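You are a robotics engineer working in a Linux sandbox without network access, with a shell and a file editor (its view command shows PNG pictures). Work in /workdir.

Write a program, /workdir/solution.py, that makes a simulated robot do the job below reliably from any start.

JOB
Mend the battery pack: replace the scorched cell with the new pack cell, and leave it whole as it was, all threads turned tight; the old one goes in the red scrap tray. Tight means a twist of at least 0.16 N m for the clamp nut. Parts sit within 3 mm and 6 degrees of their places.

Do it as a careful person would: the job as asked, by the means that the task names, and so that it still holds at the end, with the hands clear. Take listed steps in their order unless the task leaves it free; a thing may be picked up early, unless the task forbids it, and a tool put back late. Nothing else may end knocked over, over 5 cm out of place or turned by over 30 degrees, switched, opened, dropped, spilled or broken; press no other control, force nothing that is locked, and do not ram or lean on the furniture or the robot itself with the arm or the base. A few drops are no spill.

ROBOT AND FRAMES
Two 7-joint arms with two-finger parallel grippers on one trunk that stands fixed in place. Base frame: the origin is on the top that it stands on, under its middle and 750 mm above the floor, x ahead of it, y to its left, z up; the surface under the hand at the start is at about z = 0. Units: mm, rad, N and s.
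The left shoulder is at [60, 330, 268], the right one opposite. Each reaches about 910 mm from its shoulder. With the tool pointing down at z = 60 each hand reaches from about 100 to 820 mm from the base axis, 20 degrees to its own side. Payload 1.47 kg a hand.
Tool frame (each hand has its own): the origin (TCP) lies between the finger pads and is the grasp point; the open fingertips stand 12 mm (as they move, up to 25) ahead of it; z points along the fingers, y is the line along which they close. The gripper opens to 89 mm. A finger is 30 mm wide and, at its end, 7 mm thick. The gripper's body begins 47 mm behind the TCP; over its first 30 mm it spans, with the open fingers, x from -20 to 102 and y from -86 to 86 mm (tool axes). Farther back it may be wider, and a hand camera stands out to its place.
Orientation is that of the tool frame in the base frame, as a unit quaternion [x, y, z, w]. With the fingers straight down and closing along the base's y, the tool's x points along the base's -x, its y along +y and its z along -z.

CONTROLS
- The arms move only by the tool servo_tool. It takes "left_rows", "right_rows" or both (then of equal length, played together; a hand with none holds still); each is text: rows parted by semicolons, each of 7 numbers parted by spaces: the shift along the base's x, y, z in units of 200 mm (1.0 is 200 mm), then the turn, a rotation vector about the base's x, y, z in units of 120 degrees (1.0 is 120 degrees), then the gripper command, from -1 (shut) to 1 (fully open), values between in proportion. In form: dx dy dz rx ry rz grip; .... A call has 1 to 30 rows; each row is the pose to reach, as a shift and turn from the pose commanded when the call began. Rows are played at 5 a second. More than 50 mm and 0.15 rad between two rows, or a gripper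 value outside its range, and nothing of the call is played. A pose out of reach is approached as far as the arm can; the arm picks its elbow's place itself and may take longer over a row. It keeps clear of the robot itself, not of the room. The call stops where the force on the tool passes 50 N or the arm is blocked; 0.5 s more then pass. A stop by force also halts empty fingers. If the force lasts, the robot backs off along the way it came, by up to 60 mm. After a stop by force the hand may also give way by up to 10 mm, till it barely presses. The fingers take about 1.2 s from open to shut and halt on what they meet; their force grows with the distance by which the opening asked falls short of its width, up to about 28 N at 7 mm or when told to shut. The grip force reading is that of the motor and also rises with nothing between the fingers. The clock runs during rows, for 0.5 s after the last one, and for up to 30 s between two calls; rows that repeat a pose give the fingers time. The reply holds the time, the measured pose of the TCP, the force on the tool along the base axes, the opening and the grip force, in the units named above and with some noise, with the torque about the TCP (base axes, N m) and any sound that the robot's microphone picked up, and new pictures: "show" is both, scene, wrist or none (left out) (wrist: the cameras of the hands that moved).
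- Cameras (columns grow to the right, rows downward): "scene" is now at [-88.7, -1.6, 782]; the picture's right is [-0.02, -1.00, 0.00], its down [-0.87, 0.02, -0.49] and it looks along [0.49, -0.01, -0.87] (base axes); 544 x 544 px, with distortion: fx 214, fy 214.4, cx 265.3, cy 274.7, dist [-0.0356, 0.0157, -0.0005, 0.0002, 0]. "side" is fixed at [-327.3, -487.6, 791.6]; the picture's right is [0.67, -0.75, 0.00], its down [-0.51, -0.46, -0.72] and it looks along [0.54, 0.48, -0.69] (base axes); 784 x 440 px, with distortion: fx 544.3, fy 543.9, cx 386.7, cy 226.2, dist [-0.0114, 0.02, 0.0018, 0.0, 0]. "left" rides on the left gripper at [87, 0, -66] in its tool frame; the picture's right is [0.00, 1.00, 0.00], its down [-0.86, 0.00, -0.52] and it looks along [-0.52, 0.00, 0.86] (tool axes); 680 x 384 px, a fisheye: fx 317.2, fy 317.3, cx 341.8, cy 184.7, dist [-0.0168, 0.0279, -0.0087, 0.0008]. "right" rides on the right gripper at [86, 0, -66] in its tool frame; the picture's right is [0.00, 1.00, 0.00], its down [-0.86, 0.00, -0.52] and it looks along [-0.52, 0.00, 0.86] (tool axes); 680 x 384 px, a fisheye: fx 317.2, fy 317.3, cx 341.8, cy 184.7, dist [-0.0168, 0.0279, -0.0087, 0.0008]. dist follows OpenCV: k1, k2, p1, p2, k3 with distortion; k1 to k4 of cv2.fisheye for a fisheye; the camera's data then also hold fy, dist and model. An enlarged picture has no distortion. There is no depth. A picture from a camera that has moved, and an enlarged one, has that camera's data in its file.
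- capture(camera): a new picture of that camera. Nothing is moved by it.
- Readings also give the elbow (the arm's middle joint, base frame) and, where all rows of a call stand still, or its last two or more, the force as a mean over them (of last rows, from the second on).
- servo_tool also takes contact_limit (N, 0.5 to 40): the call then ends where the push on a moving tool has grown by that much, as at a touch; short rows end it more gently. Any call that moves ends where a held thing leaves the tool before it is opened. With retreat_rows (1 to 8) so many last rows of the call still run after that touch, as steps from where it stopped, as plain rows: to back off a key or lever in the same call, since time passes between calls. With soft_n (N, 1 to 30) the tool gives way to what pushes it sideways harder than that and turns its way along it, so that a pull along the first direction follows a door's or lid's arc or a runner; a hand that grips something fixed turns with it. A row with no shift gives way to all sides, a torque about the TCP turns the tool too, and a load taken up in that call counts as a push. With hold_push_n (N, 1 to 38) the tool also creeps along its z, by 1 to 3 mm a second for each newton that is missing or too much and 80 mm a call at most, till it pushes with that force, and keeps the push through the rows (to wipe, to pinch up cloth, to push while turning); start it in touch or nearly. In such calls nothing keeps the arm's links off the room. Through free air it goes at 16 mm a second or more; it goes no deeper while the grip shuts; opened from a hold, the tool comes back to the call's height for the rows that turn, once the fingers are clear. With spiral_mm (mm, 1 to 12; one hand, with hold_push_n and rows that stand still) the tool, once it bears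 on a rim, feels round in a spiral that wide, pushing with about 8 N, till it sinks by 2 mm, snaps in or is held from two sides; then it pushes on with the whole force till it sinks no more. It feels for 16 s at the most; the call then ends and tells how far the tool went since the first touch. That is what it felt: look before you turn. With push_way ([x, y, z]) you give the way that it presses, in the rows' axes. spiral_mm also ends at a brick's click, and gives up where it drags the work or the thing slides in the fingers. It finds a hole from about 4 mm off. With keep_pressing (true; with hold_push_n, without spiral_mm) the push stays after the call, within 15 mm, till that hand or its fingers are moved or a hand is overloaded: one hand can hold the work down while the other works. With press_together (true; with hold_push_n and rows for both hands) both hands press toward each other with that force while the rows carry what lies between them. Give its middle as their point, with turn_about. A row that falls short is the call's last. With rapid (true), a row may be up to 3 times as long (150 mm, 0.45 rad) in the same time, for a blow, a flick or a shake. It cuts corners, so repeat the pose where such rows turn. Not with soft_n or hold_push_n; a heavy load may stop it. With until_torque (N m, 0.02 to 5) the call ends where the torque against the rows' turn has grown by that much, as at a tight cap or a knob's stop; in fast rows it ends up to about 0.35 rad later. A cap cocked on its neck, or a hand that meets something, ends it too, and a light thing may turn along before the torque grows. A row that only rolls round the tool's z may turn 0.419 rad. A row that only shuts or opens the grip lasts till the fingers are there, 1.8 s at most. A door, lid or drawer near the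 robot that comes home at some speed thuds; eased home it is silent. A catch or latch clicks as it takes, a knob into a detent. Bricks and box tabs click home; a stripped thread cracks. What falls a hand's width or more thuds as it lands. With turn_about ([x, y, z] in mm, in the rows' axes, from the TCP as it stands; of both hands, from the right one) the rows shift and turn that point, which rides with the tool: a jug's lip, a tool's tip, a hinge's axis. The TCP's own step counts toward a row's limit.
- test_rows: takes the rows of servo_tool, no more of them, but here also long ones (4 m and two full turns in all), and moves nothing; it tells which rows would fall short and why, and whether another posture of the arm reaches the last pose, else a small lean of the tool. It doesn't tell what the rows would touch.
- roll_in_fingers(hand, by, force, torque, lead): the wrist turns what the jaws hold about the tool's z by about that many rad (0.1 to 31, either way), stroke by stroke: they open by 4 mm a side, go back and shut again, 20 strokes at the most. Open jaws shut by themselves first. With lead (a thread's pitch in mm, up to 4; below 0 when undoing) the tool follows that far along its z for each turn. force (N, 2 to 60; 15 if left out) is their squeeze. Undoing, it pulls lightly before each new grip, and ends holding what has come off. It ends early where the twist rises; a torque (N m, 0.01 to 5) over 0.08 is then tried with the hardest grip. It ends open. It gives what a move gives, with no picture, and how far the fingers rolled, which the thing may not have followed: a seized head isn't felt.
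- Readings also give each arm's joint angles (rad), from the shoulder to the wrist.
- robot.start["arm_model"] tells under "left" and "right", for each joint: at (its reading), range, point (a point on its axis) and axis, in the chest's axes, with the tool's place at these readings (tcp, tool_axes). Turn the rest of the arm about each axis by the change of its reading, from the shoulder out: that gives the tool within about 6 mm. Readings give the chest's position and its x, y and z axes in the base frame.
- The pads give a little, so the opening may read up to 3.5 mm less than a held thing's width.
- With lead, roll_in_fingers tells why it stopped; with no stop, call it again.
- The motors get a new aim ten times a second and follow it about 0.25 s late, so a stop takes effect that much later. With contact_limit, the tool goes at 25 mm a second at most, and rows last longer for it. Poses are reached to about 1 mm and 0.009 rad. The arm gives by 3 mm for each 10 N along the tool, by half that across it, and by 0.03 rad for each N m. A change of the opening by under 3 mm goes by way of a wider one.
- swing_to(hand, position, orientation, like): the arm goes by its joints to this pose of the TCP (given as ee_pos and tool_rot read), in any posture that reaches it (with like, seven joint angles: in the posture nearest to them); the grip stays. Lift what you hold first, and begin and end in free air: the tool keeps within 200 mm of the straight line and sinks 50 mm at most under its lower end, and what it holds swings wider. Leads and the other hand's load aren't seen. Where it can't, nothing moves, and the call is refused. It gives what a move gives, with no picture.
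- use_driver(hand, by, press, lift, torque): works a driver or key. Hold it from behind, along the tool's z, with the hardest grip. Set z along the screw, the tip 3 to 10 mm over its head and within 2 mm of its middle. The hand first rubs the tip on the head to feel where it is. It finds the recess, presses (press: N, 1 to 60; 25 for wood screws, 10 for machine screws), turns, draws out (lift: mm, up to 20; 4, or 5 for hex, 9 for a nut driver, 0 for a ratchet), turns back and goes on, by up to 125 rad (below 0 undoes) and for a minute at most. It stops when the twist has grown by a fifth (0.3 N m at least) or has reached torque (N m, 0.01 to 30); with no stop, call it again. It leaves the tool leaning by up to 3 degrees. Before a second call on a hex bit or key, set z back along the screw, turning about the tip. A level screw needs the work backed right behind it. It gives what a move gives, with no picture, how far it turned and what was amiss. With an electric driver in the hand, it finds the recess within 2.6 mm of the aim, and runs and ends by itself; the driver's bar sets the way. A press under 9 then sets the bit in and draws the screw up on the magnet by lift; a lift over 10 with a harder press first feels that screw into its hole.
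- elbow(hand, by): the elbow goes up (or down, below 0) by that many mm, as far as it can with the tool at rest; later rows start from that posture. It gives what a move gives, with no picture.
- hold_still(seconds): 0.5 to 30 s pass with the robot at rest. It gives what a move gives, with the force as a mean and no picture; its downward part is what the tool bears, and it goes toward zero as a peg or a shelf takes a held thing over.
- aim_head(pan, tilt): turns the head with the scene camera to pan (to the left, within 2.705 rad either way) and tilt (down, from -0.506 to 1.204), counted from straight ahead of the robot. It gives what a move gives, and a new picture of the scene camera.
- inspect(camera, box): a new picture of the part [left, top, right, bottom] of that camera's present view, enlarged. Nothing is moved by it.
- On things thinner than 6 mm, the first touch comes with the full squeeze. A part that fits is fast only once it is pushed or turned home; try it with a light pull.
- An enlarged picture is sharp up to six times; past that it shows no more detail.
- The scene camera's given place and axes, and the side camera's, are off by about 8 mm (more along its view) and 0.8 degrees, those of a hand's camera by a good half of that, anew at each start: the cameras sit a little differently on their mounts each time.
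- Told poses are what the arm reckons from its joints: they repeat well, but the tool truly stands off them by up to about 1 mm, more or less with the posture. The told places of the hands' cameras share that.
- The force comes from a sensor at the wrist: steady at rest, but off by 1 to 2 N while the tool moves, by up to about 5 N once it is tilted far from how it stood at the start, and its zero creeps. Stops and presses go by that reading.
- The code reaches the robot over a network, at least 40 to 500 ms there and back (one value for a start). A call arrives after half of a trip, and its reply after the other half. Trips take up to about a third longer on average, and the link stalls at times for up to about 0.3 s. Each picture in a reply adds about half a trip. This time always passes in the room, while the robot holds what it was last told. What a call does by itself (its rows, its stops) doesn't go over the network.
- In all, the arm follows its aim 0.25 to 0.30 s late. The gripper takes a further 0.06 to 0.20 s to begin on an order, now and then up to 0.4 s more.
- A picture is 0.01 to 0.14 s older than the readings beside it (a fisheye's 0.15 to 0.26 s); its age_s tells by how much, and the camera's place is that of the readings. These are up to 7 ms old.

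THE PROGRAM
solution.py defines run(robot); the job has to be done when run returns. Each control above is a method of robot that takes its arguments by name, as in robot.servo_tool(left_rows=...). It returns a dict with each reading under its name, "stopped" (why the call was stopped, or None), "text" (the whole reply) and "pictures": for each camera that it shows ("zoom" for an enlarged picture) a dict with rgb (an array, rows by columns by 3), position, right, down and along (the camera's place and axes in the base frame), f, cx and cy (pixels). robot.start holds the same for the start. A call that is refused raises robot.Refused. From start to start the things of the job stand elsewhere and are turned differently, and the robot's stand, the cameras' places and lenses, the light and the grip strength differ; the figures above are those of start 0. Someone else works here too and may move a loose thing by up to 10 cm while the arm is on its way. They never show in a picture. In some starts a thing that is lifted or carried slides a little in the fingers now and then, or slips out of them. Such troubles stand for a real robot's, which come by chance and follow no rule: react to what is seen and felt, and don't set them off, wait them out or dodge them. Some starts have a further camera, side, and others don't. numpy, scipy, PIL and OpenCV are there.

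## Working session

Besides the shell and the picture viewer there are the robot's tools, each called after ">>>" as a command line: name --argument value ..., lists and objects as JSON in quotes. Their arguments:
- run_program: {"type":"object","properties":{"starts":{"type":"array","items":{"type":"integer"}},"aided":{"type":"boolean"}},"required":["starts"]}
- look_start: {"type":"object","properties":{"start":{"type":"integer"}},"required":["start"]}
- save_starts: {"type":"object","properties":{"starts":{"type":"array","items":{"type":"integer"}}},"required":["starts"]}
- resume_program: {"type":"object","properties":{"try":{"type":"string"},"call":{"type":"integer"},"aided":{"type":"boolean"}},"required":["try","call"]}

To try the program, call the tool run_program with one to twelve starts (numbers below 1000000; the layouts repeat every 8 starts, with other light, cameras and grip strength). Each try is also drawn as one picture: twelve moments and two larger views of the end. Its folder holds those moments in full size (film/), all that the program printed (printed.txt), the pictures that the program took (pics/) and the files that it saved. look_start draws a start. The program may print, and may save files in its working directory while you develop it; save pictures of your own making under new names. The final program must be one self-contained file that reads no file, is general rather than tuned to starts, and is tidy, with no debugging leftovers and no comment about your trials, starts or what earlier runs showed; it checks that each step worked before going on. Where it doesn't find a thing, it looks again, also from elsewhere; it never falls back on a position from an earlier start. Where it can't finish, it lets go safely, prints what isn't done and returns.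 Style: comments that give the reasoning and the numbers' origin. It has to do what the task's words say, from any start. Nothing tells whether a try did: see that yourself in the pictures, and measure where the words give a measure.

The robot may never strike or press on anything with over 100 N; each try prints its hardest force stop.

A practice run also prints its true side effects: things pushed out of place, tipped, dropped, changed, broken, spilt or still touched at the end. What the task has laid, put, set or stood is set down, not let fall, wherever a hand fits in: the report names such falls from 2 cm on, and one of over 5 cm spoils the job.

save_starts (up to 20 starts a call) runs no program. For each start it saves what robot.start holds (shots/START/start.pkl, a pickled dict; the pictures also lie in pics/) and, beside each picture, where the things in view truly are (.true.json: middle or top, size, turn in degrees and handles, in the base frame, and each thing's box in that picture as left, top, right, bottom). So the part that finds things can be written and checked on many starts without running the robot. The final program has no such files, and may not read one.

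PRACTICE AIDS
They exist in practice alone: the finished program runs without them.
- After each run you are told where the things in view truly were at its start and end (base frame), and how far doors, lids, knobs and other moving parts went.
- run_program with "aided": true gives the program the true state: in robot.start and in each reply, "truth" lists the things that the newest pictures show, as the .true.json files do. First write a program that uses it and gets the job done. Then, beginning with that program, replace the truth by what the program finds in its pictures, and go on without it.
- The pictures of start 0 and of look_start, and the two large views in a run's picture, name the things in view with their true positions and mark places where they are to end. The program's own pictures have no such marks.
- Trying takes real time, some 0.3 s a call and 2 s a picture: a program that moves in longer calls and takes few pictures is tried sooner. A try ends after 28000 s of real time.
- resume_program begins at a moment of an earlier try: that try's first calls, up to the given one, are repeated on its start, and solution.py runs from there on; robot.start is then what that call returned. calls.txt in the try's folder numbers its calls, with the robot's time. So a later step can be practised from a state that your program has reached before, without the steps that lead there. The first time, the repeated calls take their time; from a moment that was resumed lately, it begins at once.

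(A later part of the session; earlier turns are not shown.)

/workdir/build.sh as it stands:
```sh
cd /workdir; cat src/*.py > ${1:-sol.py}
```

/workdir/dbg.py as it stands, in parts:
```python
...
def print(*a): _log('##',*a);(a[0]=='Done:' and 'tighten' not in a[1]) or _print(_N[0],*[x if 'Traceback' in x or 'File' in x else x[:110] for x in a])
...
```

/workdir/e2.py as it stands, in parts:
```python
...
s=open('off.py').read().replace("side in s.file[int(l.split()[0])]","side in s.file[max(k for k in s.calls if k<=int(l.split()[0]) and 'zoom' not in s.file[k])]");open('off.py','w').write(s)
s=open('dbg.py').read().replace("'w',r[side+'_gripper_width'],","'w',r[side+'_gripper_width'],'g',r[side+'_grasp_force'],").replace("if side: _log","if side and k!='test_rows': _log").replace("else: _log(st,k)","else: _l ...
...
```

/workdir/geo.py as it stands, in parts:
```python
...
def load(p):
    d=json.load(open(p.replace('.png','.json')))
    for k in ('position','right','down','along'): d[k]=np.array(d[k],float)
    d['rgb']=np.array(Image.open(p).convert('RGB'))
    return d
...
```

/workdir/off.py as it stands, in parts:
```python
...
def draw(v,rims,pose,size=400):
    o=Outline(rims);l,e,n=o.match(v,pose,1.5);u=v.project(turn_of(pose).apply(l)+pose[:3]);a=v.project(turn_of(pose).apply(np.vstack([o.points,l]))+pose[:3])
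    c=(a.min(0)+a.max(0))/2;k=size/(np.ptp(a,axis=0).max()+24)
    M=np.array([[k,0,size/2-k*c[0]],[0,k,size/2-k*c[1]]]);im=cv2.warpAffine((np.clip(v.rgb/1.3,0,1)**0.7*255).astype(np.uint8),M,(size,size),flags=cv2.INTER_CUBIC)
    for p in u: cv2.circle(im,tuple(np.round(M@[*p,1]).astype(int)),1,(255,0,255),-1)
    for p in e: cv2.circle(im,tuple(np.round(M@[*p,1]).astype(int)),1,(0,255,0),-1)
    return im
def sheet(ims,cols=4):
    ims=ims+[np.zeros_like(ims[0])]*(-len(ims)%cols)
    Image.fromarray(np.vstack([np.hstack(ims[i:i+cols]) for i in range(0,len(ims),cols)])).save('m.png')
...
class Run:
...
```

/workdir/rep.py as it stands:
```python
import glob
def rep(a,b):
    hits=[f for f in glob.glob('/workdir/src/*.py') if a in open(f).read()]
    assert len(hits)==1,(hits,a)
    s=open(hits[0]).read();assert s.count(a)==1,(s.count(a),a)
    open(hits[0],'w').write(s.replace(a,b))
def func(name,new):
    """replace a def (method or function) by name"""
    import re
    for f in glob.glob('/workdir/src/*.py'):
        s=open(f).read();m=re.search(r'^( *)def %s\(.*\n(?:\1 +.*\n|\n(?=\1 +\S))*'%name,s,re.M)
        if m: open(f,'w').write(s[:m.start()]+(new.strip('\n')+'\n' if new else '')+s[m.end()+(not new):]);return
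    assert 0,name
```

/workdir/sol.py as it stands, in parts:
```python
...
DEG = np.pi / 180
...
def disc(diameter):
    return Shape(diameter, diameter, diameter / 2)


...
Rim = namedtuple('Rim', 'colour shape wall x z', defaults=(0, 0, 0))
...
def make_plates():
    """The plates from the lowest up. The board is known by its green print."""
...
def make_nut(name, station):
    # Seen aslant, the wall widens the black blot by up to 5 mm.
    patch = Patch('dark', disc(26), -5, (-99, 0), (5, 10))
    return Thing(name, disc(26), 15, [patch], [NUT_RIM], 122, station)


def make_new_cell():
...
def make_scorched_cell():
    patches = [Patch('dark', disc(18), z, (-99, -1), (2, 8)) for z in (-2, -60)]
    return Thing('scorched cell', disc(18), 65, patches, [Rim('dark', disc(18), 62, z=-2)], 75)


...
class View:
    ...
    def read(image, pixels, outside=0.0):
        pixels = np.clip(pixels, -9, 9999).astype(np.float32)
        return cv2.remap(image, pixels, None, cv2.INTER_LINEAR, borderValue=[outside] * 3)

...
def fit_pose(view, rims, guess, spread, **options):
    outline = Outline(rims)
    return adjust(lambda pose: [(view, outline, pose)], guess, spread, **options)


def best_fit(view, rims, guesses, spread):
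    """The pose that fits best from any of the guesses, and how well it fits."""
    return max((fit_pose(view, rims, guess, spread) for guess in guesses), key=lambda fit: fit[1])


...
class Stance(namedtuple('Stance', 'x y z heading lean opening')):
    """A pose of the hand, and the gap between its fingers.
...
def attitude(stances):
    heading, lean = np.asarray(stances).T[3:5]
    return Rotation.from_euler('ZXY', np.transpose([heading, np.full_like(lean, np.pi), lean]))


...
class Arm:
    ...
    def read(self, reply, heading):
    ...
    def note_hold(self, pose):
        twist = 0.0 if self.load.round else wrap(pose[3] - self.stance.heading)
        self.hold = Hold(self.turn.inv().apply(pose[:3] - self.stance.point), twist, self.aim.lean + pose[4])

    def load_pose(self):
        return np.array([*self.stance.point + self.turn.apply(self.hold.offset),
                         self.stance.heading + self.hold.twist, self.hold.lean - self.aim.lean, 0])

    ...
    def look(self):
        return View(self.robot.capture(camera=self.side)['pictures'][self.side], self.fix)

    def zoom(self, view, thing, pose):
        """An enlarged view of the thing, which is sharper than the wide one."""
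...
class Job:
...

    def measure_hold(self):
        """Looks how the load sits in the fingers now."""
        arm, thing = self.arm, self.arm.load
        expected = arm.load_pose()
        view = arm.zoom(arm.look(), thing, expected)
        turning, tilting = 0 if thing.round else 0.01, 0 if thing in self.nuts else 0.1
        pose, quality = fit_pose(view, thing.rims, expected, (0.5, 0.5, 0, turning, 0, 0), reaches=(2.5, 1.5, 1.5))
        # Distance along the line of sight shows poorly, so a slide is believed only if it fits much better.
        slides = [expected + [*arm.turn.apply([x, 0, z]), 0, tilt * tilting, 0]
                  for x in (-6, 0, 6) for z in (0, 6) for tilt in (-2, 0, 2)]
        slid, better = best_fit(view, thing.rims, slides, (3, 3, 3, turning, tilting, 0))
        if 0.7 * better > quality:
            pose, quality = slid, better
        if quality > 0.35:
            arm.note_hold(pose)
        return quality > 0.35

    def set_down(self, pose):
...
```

View /workdir/m.png

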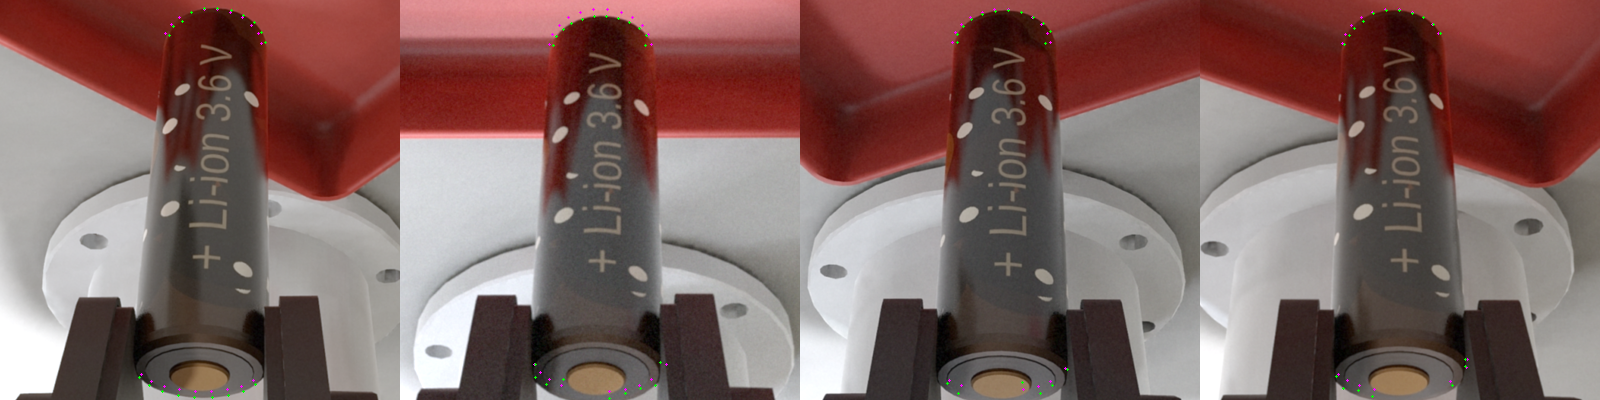

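```bash
cd /workdir && cat > pri.py <<'E'
import glob,re,sys,numpy as np
for d in sorted(sum([glob.glob(f'runs/{a}*') for a in sys.argv[1:]],[])):
    try: L=open(d+'/log.txt').read().split('\n')
    except: continue
    for i,l in enumerate(L):
        if 'PRIOR' in l and 'ERR' in l:
            e=np.array(l.split('[')[1].split(']')[0].split(),float);h=L[i-1];eh=np.array(h.split('ERR [')[1].split(']')[0].split(),float)
            tilt=l.split()[-1]
            if np.abs(e[:2]).max()>1.5 or abs(e[2])>1.7 or tilt not in('0','1','None') or np.abs(eh).max()>1.7: print(d[5:],l.split()[0],l.split('PRIOR ')[1],'|',h.split(']',1)[1])
E
python3 pri.py 019 02 | grep -v "026.*scorched"
```

```text
023_start30 142 protection board ERR [ 0.2 0.5 -3.4] -0.2 tilt 0 |  [-0.3 0. ] 0.66 0.84 0.52 0.32 0.80 ERR [-0.1 1.2 -3.4] -0.3 tilt 0
023_start30 196 scorched cell ERR [-0.5 0.3 -1. ] 0.0 tilt 1 |  [ 0. -25.8] 0.12 0.79 0.17 0.17 0.67 ERR [-6.4 -2.5 -0.5] 0.0 tilt 1
023_start30 218 new cell ERR [-0. 1.5 -0.2] 0.0 tilt 1 |  [ 0. 15.] 0.60 0.75 0.19 0.19 0.27 ERR [-0.3 2. -0.2] 0.0 tilt 1
023_start30 265 pressure pad ERR [-0.1 -0.7 2. ] 0.7 tilt 0 |  [-0.4 -0.4] 0.49 0.83 0.67 0.81 0.81 ERR [-0.9 -0.5 -0.2] 0.1 tilt 0
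023_start30 285 protection board ERR [-0.4 -1.4 -3.2] -0.3 tilt 0 |  [-0.5 0. ] 0.92 0.98 0.57 0.42 0.98 ERR [-0.7 -1.6 -3.2] -0.5 tilt 0
023_start31 110 right nut ERR [ 0.2 0.1 -0.3] 0.0 tilt 0 |  [0. 0.] 0.04 0.88 0.08 0.08 0.08 ERR [0.5 0.2 2.8] 0.0 tilt 0
023_start31 141 protection board ERR [ 1.2 -1.4 -3.7] -0.1 tilt 0 |  [-0.1 1.5] 0.56 0.84 0.45 0.30 0.83 ERR [ 0.4 -2.2 -3.9] -0.0 tilt 0
023_start31 175 bus bar ERR [-0.5 -0.1 -0.5] -0.0 tilt 0 |  [-0.1 0.5] 0.58 0.83 0.45 0.56 0.57 ERR [-0.2 1.9 -0.5] 0.3 tilt 0
023_start31 196 scorched cell ERR [ 0.2 0.4 -0.5] 0.0 tilt 1 |  [ 0. -25.5] 0.08 0.79 0.12 0.12 0.50 ERR [-6. 1.3 0.2] 0.0 tilt 1
023_start32 108 right nut ERR [-2.6 -0.6 0.1] 0.0 tilt 0 |  [0. 0.7] 0.92 0.96 0.25 0.25 0.25 ERR [-2.6 -0.6 0.1] 0.0 tilt 0
023_start33 143 protection board ERR [ 0.1 1.4 -3.2] 0.1 tilt 0 |  [0.2 0. ] 0.41 0.52 0.35 0.18 0.47 ERR [-0.1 1.6 -3.2] 0.2 tilt 0
023_start33 200 scorched cell ERR [-0.4 0.6 -0.3] 0.0 tilt 0 |  [ 0. -26.5] 0.21 0.96 0.21 0.21 0.38 ERR [-7.6 0.4 -0.2] 0.0 tilt 0
023_start33 232 new cell ERR [-0. -1.8 2.2] 0.0 tilt 1 |  [ 0. -31.7] 0.40 0.60 0.15 0.06 0.31 ERR [-0.8 1.6 0.7] 0.0 tilt 1
023_start33 296 protection board ERR [ 0.4 -2. -4. ] -0.0 tilt 0 |  [0.2 0.1] 0.60 0.92 0.45 0.36 0.90 ERR [ 0.4 -1.9 -2.9] 0.0 tilt 0
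023_start33 411 left nut ERR [ 0.3 -1.9 -0.1] 0.0 tilt 0 |  [ 0. -10.] 0.79 0.96 0.25 0.25 0.25 ERR [ 0.3 -2. -0.1] 0.0 tilt 0
023_start34 140 protection board ERR [-0.2 0.5 -3.1] 0.1 tilt 0 |  [-0.5 0. ] 0.73 0.89 0.42 0.35 0.89 ERR [-0.2 1.4 -3.1] -0.2 tilt 0
023_start34 194 scorched cell ERR [ 0.4 0.4 -0.5] 0.0 tilt 0 |  [ 0. -25.4] 0.17 0.79 0.12 0.50 0.38 ERR [-5.9 0.4 0.3] 0.0 tilt 0
023_start34 215 new cell ERR [0.5 0.8 0.3] 0.0 tilt 0 |  [ 0. -21.7] 0.21 0.65 0.25 0.19 0.23 ERR [1. 1.8 0.8] 0.0 tilt 0
023_start34 281 protection board ERR [ 0.1 -1.8 -3.6] -0.4 tilt 0 |  [-0.1 0. ] 0.95 0.95 0.51 0.40 0.95 ERR [-0. -1.8 -3.6] -0.4 tilt 0
023_start35 110 right nut ERR [-0.3 -2. 0.1] 0.0 tilt 0 |  [0. 0.5] 0.58 0.88 0.04 0.04 0.04 ERR [ 0.6 -2.3 -0.1] 0.0 tilt 0
023_start35 144 protection board ERR [ 0.1 2.5 -2.9] 0.1 tilt 0 |  [-0.2 0. ] 0.89 0.91 0.35 0.30 0.86 ERR [ 0.3 2. -2.9] 0.0 tilt 0
023_start35 202 scorched cell ERR [-0.8 -0.6 -0.1] 0.0 tilt 1 |  [ 0. -26.9] 0.46 0.75 0.12 0.54 0.50 ERR [-7.1 -0.5 0.8] 0.0 tilt 1
023_start35 223 new cell ERR [-1. 1.6 -0.3] 0.0 tilt 1 |  [ 0. -25.7] 0.25 0.48 0.19 0.25 0.23 ERR [-2.3 1.2 1. ] 0.0 tilt 1
023_start35 300 protection board ERR [-0. -0.9 -3.5] 0.4 tilt 0 |  [0.1 0.5] 0.49 0.88 0.43 0.41 0.86 ERR [ 0.2 -1.2 -2. ] 0.3 tilt 0
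023_start36 138 protection board ERR [ 0.1 0.5 -3.8] -0.1 tilt 0 |  [0.1 0. ] 0.52 0.61 0.39 0.23 0.22 ERR [-0.1 0.6 -3.8] -0.1 tilt 0
023_start36 192 scorched cell ERR [ 0.5 -0.8 -0.8] 0.0 tilt 1 |  [ 0. -26.4] 0.25 0.83 0.17 0.12 0.54 ERR [-5.6 -2.2 -0. ] 0.0 tilt 1
023_start36 231 new cell ERR [ 0.4 1.5 -0.5] 0.0 tilt 1 |  [ 0. 15.] 0.60 0.79 0.19 0.15 0.27 ERR [-0.3 1.8 -0.5] 0.0 tilt 1
023_start36 312 protection board ERR [ 0.6 -0.5 -1.8] -0.0 tilt 0 |  [-0.1 0. ] 0.86 0.89 0.38 0.31 0.88 ERR [ 0.7 -0.2 -1.8] -0.0 tilt 0
023_start36 331 lid ERR [-0.1 -0.6 3.5] -0.2 tilt 0 |  [0.1 0.5] 0.14 0.85 0.81 0.81 0.83 ERR [ 0.4 0.7 -0.3] -0.4 tilt 0
023_start36 402 left nut ERR [ 0.9 -1.2 0.4] 0.0 tilt 0 |  [ 0. -10.] 0.58 1.00 0.08 0.08 0.08 ERR [-0.1 0.4 1.9] 0.0 tilt 0
023_start37 141 protection board ERR [ 1.5 -0.2 -4. ] 0.0 tilt 0 |  [0.1 0. ] 0.65 0.74 0.39 0.20 0.72 ERR [ 1.3 0.2 -4. ] -0.1 tilt 0
023_start37 191 scorched cell ERR [ 0.8 1.1 -0.1] 0.0 tilt 0 |  [ 0. -25.5] 0.50 0.88 0.17 0.54 0.54 ERR [-5.1 0.8 -0.5] 0.0 tilt 0
023_start37 212 new cell ERR [-1.2 0.8 -0.5] 0.0 tilt 1 |  [ 0. 14.8] 0.52 0.79 0.12 0.15 0.31 ERR [-1.3 -0.2 2.1] 0.0 tilt 1
023_start37 261 pressure pad ERR [-0.8 0.8 1.8] 0.9 tilt 0 |  [-0.2 -0.6] 0.51 0.73 0.64 0.69 0.66 ERR [-1. 1.4 0.2] 0.4 tilt 0
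023_start37 279 protection board ERR [-0.7 0.6 -2.7] 0.1 tilt 0 |  [-0.2 0. ] 0.80 0.92 0.51 0.32 0.89 ERR [-1. -0.1 -2.7] 0.0 tilt 0
026_start38 159 protection board ERR [ 0.2 0.1 -4. ] -0.0 tilt 0 |  [-0.1 0. ] 0.91 0.92 0.47 0.39 0.91 ERR [ 0.4 -0.5 -4. ] 0.3 tilt 0
026_start39 159 protection board ERR [ 0.5 -0.1 -3.3] 0.2 tilt 0 |  [0. 0.] 0.84 0.88 0.42 0.38 0.83 ERR [ 0.8 -0. -3.3] 0.3 tilt 0
026_start40 138 lid ERR [0.4 0.7 3.8] 0.1 tilt 0 |  [0. 0.] 0.33 0.94 0.92 0.91 0.92 ERR [0.6 0.2 0.2] 0.0 tilt 0
026_start40 159 protection board ERR [-0.6 -0.2 -2.7] -0.1 tilt 0 |  [0.1 0. ] 0.86 0.92 0.39 0.41 0.92 ERR [-0.2 -0.6 -2.7] -0.0 tilt 0
026_start41 160 protection board ERR [ 1.2 0.2 -3.7] -0.2 tilt 0 |  [-0. 0.] 0.92 0.95 0.47 0.41 0.95 ERR [ 0.5 0.2 -3.7] -0.2 tilt 0
026_start42 117 right nut ERR [ 0.4 -2.6 0.6] 0.0 tilt 0 |  [0. 0.] 0.29 0.88 0.12 0.12 0.12 ERR [0.5 0.2 1.6] 0.0 tilt 0
026_start42 157 protection board ERR [ 0.1 1. -3.6] 0.2 tilt 1 |  [0.2 0. ] 0.84 0.90 0.48 0.38 0.85 ERR [ 0.4 0.4 -3.6] 0.1 tilt 1
026_start43 159 protection board ERR [ 0. 0. -3.3] 0.0 tilt 0 |  [-0.2 0. ] 0.75 0.89 0.50 0.43 0.88 ERR [ 0.3 0. -3.3] -0.1 tilt 0
026_start44 159 protection board ERR [ 1. 0.5 -3.3] -0.1 tilt 0 |  [-0. 0.] 0.70 0.85 0.47 0.34 0.84 ERR [ 0.1 1. -3.3] -0.0 tilt 0
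026_start45 161 protection board ERR [ 0.5 0.4 -3.1] 0.0 tilt 0 |  [-0.1 0. ] 0.70 0.97 0.68 0.34 0.94 ERR [ 0.4 0.4 -3.1] 0.2 tilt 0
026_start46 158 protection board ERR [ 0.1 1.4 -3.9] -0.1 tilt 0 |  [0.2 0. ] 0.92 0.93 0.48 0.38 0.91 ERR [ 0.3 1.5 -3.9] -0.2 tilt 0
026_start47 138 lid ERR [0.1 0.6 5.3] 0.0 tilt 0 |  [-0. 0.] 0.38 0.95 0.91 0.92 0.77 ERR [0.4 0.8 0.1] 0.1 tilt 0
026_start47 160 protection board ERR [-0.4 0.5 -2.9] 0.0 tilt 1 |  [0. 0.] 0.80 0.95 0.50 0.41 0.95 ERR [-0.4 0.3 -2.9] 0.0 tilt 1
```

```bash
cd /workdir && cat > t11.py <<'E'
from off import *
from multiprocessing import Pool
def vec(s): return np.array(s.split(']')[0].split(),float)
TH={t.name:t for t in make_plates()+[make_nut('left nut',0),make_nut('right nut',0),make_new_cell(),make_scorched_cell()]}
def holds(d):
    r=Run(d);out=[]
    for i,l in enumerate(r.log):
        if ' HOLD ' in l and 'ERR' in l:
            n=int(l.split()[0]);name=l.split('HOLD ')[1].split(' [')[0];p=l.split('[');off,tw,eh=vec(p[1]),vec(p[2]),vec(p[3]);ep=vec(r.log[i+1].split('[')[1])
            m=[x for x in r.log[:i] if ' tq ' in x][-1];tcp=vec(m.split('[')[1]);side={'l':'left','r':'right'}[m.split()[3]]
            w=r.view(n-1);c0=geo.load(f'{d}/pics/000_{side}.png');A=lambda c:np.array([c[k] for k in('right','down','along')],float).T
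            R=A(w.lens)@np.linalg.inv(A(c0))@np.diag([-1,1,-1.]);h=np.arctan2(R[0,1],-R[1,1])
            top=tcp+R@off-eh;prior=top+ep
            if name=='protection board': top[2]-=3.4
            out.append((d,n,name,r.view(n),np.r_[prior,h+tw[0]*DEG,0,0],top,Rotation.from_matrix(R)))
    return out
def work(d):
    res=[]
    for d,n,name,v,expected,top,turn in holds(d):
        if not any(a in name for a in NAMES): continue
        class A: pass
        arm=A();arm.load=TH[name];arm.load_pose=lambda:expected.copy();arm.look=lambda:0;arm.zoom=lambda *a:v;arm.turn=turn;got=[];arm.note_hold=got.append
        j=A();j.arm=arm;j.nuts=[TH['left nut'],TH['right nut']]
        import sol;qs=[];bf=sol.best_fit
        def b2(*a,**k):
            r=bf(*a,**k);qs.append(r[1]);return r
        sol.best_fit=b2;ok=Job.measure_hold(j);sol.best_fit=bf
        res.append('%s %d %-14s lean %3.0f prior %s fit %s q %s'%(d[5:],n,name,np.arctan2(turn.as_matrix()[2,0],-turn.as_matrix()[2,2])/DEG,(expected[:3]-top).round(1),np.r_[got[0][:3]-top,got[0][4]/DEG].round(1) if ok else None,np.array(qs)))
    return res
NAMES=sys.argv[1].split(',')
if __name__=='__main__':
    ds=sorted(sum([glob.glob(f'runs/{a}*') for a in sys.argv[2:]],[]))
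    with Pool(4) as p: print('\n'.join(sorted(sum(p.map(work,ds),[]),key=lambda s:s.split()[2])))
E
cat > e.py <<'E'
from rep import *
func('measure_hold','''    def measure_hold(self):
        """Looks how the load sits in the fingers now."""
        arm, thing = self.arm, self.arm.load
        expected = arm.load_pose()
        view = arm.zoom(arm.look(), thing, expected)
        slid = [expected + [*arm.turn.apply([x, 0, z]), 0, 0, 0] for x in (-5, 0, 5) for z in (0, 5)]
        tilted = [guess + [0, 0, 0, 0, tilt, 0] for guess in slid for tilt in (-0.2, 0, 0.2)]
        pose, quality = expected, 0
        # Depth and tilt show poorly in one view, so a change is believed only if it fits much better.
        for guesses, shift, tilt in (([expected], 0.5, 0), (slid, 3, 0), (tilted, 3, 0.1)):
            fit, better = best_fit(view, thing.rims, guesses, (shift, shift, shift, 0.01 * (not thing.round), tilt, 0))
            if 0.7 * better > quality:
                pose, quality = fit, better
        if quality > 0.35:
            arm.note_hold(pose)
        return quality > 0.35
''')
rep("patches, [Rim('dark', disc(18), 62, z=-2)], 75)","patches, [Rim('dark', disc(18.6), 63, z=-1.3)], 75)")
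E
python3 e.py; bash build.sh; nproc; time python3 t11.py cell 023 026
```

```text
2multiprocessing.pool.RemoteTraceback: 
"""
Traceback (most recent call last):
  File "/workdir/t11.py", line 19, in work
    for d,n,name,v,expected,top,turn in holds(d):
                                        ~~~~~^^^
  File "/workdir/t11.py", line 11, in holds
    w=r.view(n-1);c0=geo.load(f'{d}/pics/000_{side}.png');A=lambda c:np.array([c[k] for k in('right','down','along')],float).T
  File "/workdir/off.py", line 31, in view
    return v if w==n else View(geo.load(s.file[n]),fix,v.white)
                                        ~~~~~~^^^
KeyError: 125
"""

The above exception was the direct cause of the following exception:

Traceback (most recent call last):
  File "/workdir/t11.py", line 33, in <module>
    with Pool(4) as p: print('\n'.join(sorted(sum(p.map(work,ds),[]),key=lambda s:s.split()[2])))
                                                  ~~~~~^^^^^^^^^
KeyError: 125

real	0m3.751s
user	0m5.950s
sys	0m0.488s
```

```bash
cd /workdir && ls runs/026_start38/pics | grep png | tr '\n' ' '; echo; grep -c "capture$\|inspect$\|aim_head$" runs/026_start38/log.txt; head -20 runs/026_start38/calls.txt | cut -c1-150; ls runs/026_start38
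```

```text
000_left.png 000_right.png 000_scene.png 000_side.png 007_scene.png 010_left.png 011_zoom.png 013_left.png 014_zoom.png 017_left.png 018_zoom.png 020_left.png 021_zoom.png 024_left.png 025_zoom.png 027_left.png 028_zoom.png 031_left.png 032_zoom.png 036_right.png 037_zoom.png 039_right.png 040_zoom.png 043_right.png 044_zoom.png 046_right.png 047_zoom.png 050_right.png 051_zoom.png 053_right.png 054_zoom.png 057_right.png 058_zoom.png 062_right.png 063_zoom.png 101_right.png 102_zoom.png 109_right.png 110_zoom.png 112_right.png 113_zoom.png 147_right.png 148_zoom.png 154_right.png 155_zoom.png 157_right.png 158_zoom.png 170_right.png 171_zoom.png 177_right.png 178_zoom.png 180_right.png 181_zoom.png 193_right.png 194_zoom.png 200_right.png 201_zoom.png 203_right.png 204_zoom.png 215_right.png 216_zoom.png 223_right.png 224_zoom.png 226_right.png 227_zoom.png 238_right.png 239_zoom.png 246_right.png 247_zoom.png 249_right.png 250_zoom.png 252_right.png 253_zoom.png 263_right.png 264_zoom.png 266_right.png 267_zoom.png 273_right.png 275_right.png 277_right.png 280_right.png 282_right.png 283_zoom.png 285_right.png 287_right.png 288_zoom.png 290_right.png 292_right.png 293_zoom.png 294_zoom.png 296_right.png 300_left.png 301_zoom.png 303_left.png 304_zoom.png 306_left.png 308_left.png 310_left.png 312_left.png 
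95
1 1.3 s servo_tool
2 5.1 s swing_to
3 6.7 s servo_tool
4 10.3 s swing_to
5 11.5 s aim_head
6 16.7 s servo_tool
7 16.9 s capture
8 17.4 s inspect
9 19.7 s servo_tool
10 19.9 s capture
11 20.4 s inspect
12 24.4 s servo_tool
13 24.6 s capture
14 25.1 s inspect
15 27.4 s servo_tool
16 27.6 s capture
17 28.1 s inspect
18 31.7 s servo_tool
19 31.8 s capture
20 32.4 s inspect
calls.txt
film
film.png
log.txt
pics
printed.txt
solution.py
```

```bash
cd /workdir && sed -i "s/        if ' HOLD ' in l and 'ERR' in l:/        if ' HOLD ' in l and 'ERR' in l and int(l.split()[0]) in r.file:/; s/Pool(4)/Pool(2)/" t11.py && time python3 t11.py cell 023 026
```

```text
multiprocessing.pool.RemoteTraceback: 
"""
Traceback (most recent call last):
  File "/workdir/t11.py", line 19, in work
    for d,n,name,v,expected,top,turn in holds(d):
                                        ~~~~~^^^
  File "/workdir/t11.py", line 11, in holds
    w=r.view(n-1);c0=geo.load(f'{d}/pics/000_{side}.png');A=lambda c:np.array([c[k] for k in('right','down','along')],float).T
  File "/workdir/off.py", line 31, in view
    return v if w==n else View(geo.load(s.file[n]),fix,v.white)
                                        ~~~~~~^^^
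KeyError: 125
"""

The above exception was the direct cause of the following exception:

Traceback (most recent call last):
  File "/workdir/t11.py", line 33, in <module>
    with Pool(2) as p: print('\n'.join(sorted(sum(p.map(work,ds),[]),key=lambda s:s.split()[2])))
                                                  ~~~~~^^^^^^^^^
KeyError: 125

real	0m3.622s
user	0m5.284s
sys	0m0.294s
```

```bash
cd /workdir && python3 - <<'E'
s=open('t11.py').read()
a=s.index("            w=r.view(n-1);c0=");b=s.index("            top=tcp+R@off")
s=s[:a]+'''            k=max(k for k in r.calls if k<=n and side in r.file[k].split('/')[-1]);w=geo.load(r.file[k]);c0=geo.load(f'{d}/pics/000_{side}.png');A=lambda c:np.array([c[k] for k in('right','down','along')],float).T
            R=A(w)@np.linalg.inv(A(c0))@np.diag([-1,1,-1.])
            if k!=n-1:
                m=[x for x in r.log if ' tq ' in x and int(x.split()[0])<k][-1];o=R.T@(np.array(w['position'])-vec(m.split('[')[1]));c=np.array(geo.load(r.file[n])['position'])-tcp
                f=lambda x:attitude(Stance(0,0,0,*x,0));R=f(least_squares(lambda x:f(x).apply(o)-c,[np.arctan2(c[1],c[0]),0]).x).as_matrix()
            h=np.arctan2(R[0,1],-R[1,1])
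'''+s[b:]
open('t11.py','w').write(s)
E
time python3 t11.py cell 023 026
```

```text
023_start30 218 new cell       lean  15 prior [ 0.   1.5 -0.2] fit [-0.3  1.8  0.   0. ] q [0.62 0.71 0.79]
023_start33 232 new cell       lean -30 prior [ 0.  -1.8  2.2] fit [-0.3 -1.7  2.   0. ] q [0.48 0.6  0.62]
023_start34 215 new cell       lean -20 prior [0.5 0.8 0.3] fit [0.8 1.  0.9 0. ] q [0.54 0.65 0.67]
023_start35 223 new cell       lean -20 prior [-1.   1.6 -0.3] fit [-2.3  3.9 -0.1  0. ] q [0.23 0.48 0.52]
023_start36 231 new cell       lean  15 prior [ 0.4  1.5 -0.5] fit [-0.4  1.8 -0.4  0. ] q [0.67 0.83 0.77]
023_start37 212 new cell       lean  15 prior [-1.2  0.8 -0.5] fit [-1.2  1.2 -0.2  0. ] q [0.65 0.71 0.75]
023_start30 196 scorched cell  lean -21 prior [-0.5  0.3 -1. ] fit [-0.8 -1.3  0.3  0. ] q [0.21 0.79 0.83]
023_start31 196 scorched cell  lean -20 prior [ 0.2  0.4 -0.5] fit [-1.2  0.1  0.7  0. ] q [0.42 0.79 0.88]
023_start33 200 scorched cell  lean -20 prior [-0.4  0.6 -0.3] fit [-1.  -0.3  1.1  0. ] q [0.42 0.88 0.92]
023_start34 194 scorched cell  lean -20 prior [ 0.4  0.4 -0.5] fit [-1.1  0.4  0.7  0. ] q [0.21 0.79 0.79]
023_start35 202 scorched cell  lean -20 prior [-0.8 -0.6 -0.1] fit [-1.  -1.2  1.4  0. ] q [0.54 0.79 0.83]
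023_start36 192 scorched cell  lean -20 prior [ 0.5 -0.8 -0.8] fit [-0. -1.  0.  0.] q [0.62 0.83 0.83]
023_start37 191 scorched cell  lean -20 prior [ 0.8  1.1 -0.1] fit [0.4 0.9 0.2 0. ] q [0.88 0.88 0.88]
026_start38 227 scorched cell  lean -20 prior [ 0.2 -0.4 -0.8] fit [ 0.1 -0.3 -0.6  0. ] q [0.83 0.88 0.75]
026_start39 230 scorched cell  lean -20 prior [ 0.3  0.2 -0.3] fit [-0.   0.5  0.1  0. ] q [0.62 0.79 0.83]
026_start40 231 scorched cell  lean -20 prior [-0.7 -0.3 -0.4] fit [-1.  -0.6 -0.1  0. ] q [0.83 0.71 0.88]
026_start41 233 scorched cell  lean -20 prior [-0.3 -0.4 -0.3] fit [-0.6 -0.4  0.2  0. ] q [0.71 0.58 0.79]
026_start42 225 scorched cell  lean -20 prior [-0.3  0.3  0. ] fit [-0.4  0.2  0.3  0. ] q [0.79 0.79 0.83]
026_start43 230 scorched cell  lean -20 prior [ 0.6 -0.2  0.1] fit [ 0.2 -0.4  0.5  0. ] q [0.79 0.92 0.92]
026_start44 228 scorched cell  lean -20 prior [-0.6 -0.7  0. ] fit [-0.7 -0.8  0.1  0. ] q [0.83 0.88 0.92]
026_start45 229 scorched cell  lean -20 prior [ 1.  -0.2  0.1] fit [ 0.6 -0.2  0.5  0. ] q [0.67 0.88 0.88]
026_start46 228 scorched cell  lean -20 prior [-1.   0.4 -0.8] fit [-1.3  0.2 -0.3  0. ] q [0.75 0.88 0.79]
026_start47 233 scorched cell  lean -20 prior [-0.5 -0.4 -0.4] fit [-0.9  0.8 -0.7  0. ] q [0.54 0.79 0.83]
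real	0m6.279s
user	0m10.853s
sys	0m0.524s
```

```bash
cd /workdir && cat > t12.py <<'E'
import sys;sys.argv=['','x']
from t11 import *
H=[h for d in sorted(glob.glob('runs/02[0-5]*')) if glob.glob(d+'/log.txt') and 'MOUNT' in open(d+'/log.txt').read() and 'FIX' in open(d+'/log.txt').read() and 'PRIOR' in open(d+'/log.txt').read() for h in holds(d) if h[2]=='new cell']
print([h[:2] for h in H])
for d,z,wall,cap,zc in ((18,-1.3,63,14.2,-1.3),(18,-1.3,62,14.2,-1.3),(18,-1.3,63.7,14.2,-1.3),(18,-2,62,14.2,-1.3),(18,-2,62.5,14.2,-1.8),(18,-1.5,63,14.2,-1.5),(18,-1.5,63,13.5,-1.5),(18,-1,63.5,14.2,-1)):
    rims=[Rim('pale',disc(cap),z=zc),Rim('orange',disc(d),wall,z=z)]
    res=[fit_pose(h[3],rims,h[4],(0.5,0.5,0.5,0,0,0)) for h in H]
    print(d,z,wall,cap,zc,np.array([q for p,q in res]))
c=make_new_cell()
sheet([draw(h[3],c.rims,fit_pose(h[3],c.rims,h[4],(0.5,0.5,0.5,0,0,0))[0],520) for h in H[:6]],3)
E
python3 t12.py
```

```text
[('runs/023_start30', 218), ('runs/023_start33', 232), ('runs/023_start34', 215), ('runs/023_start35', 223), ('runs/023_start36', 231), ('runs/023_start37', 212)]
18 -1.3 63 14.2 -1.3 [0.62 0.48 0.54 0.23 0.67 0.65]
18 -1.3 62 14.2 -1.3 [0.58 0.5  0.46 0.19 0.62 0.62]
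18 -1.3 63.7 14.2 -1.3 [0.69 0.31 0.62 0.29 0.69 0.69]
18 -2 62 14.2 -1.3 [0.67 0.52 0.54 0.23 0.69 0.58]
18 -2 62.5 14.2 -1.8 [0.56 0.52 0.42 0.17 0.65 0.6 ]
18 -1.5 63 14.2 -1.5 [0.58 0.46 0.48 0.25 0.65 0.62]
18 -1.5 63 13.5 -1.5 [0.56 0.52 0.42 0.21 0.52 0.56]
18 -1 63.5 14.2 -1 [0.65 0.31 0.62 0.29 0.67 0.67]
```

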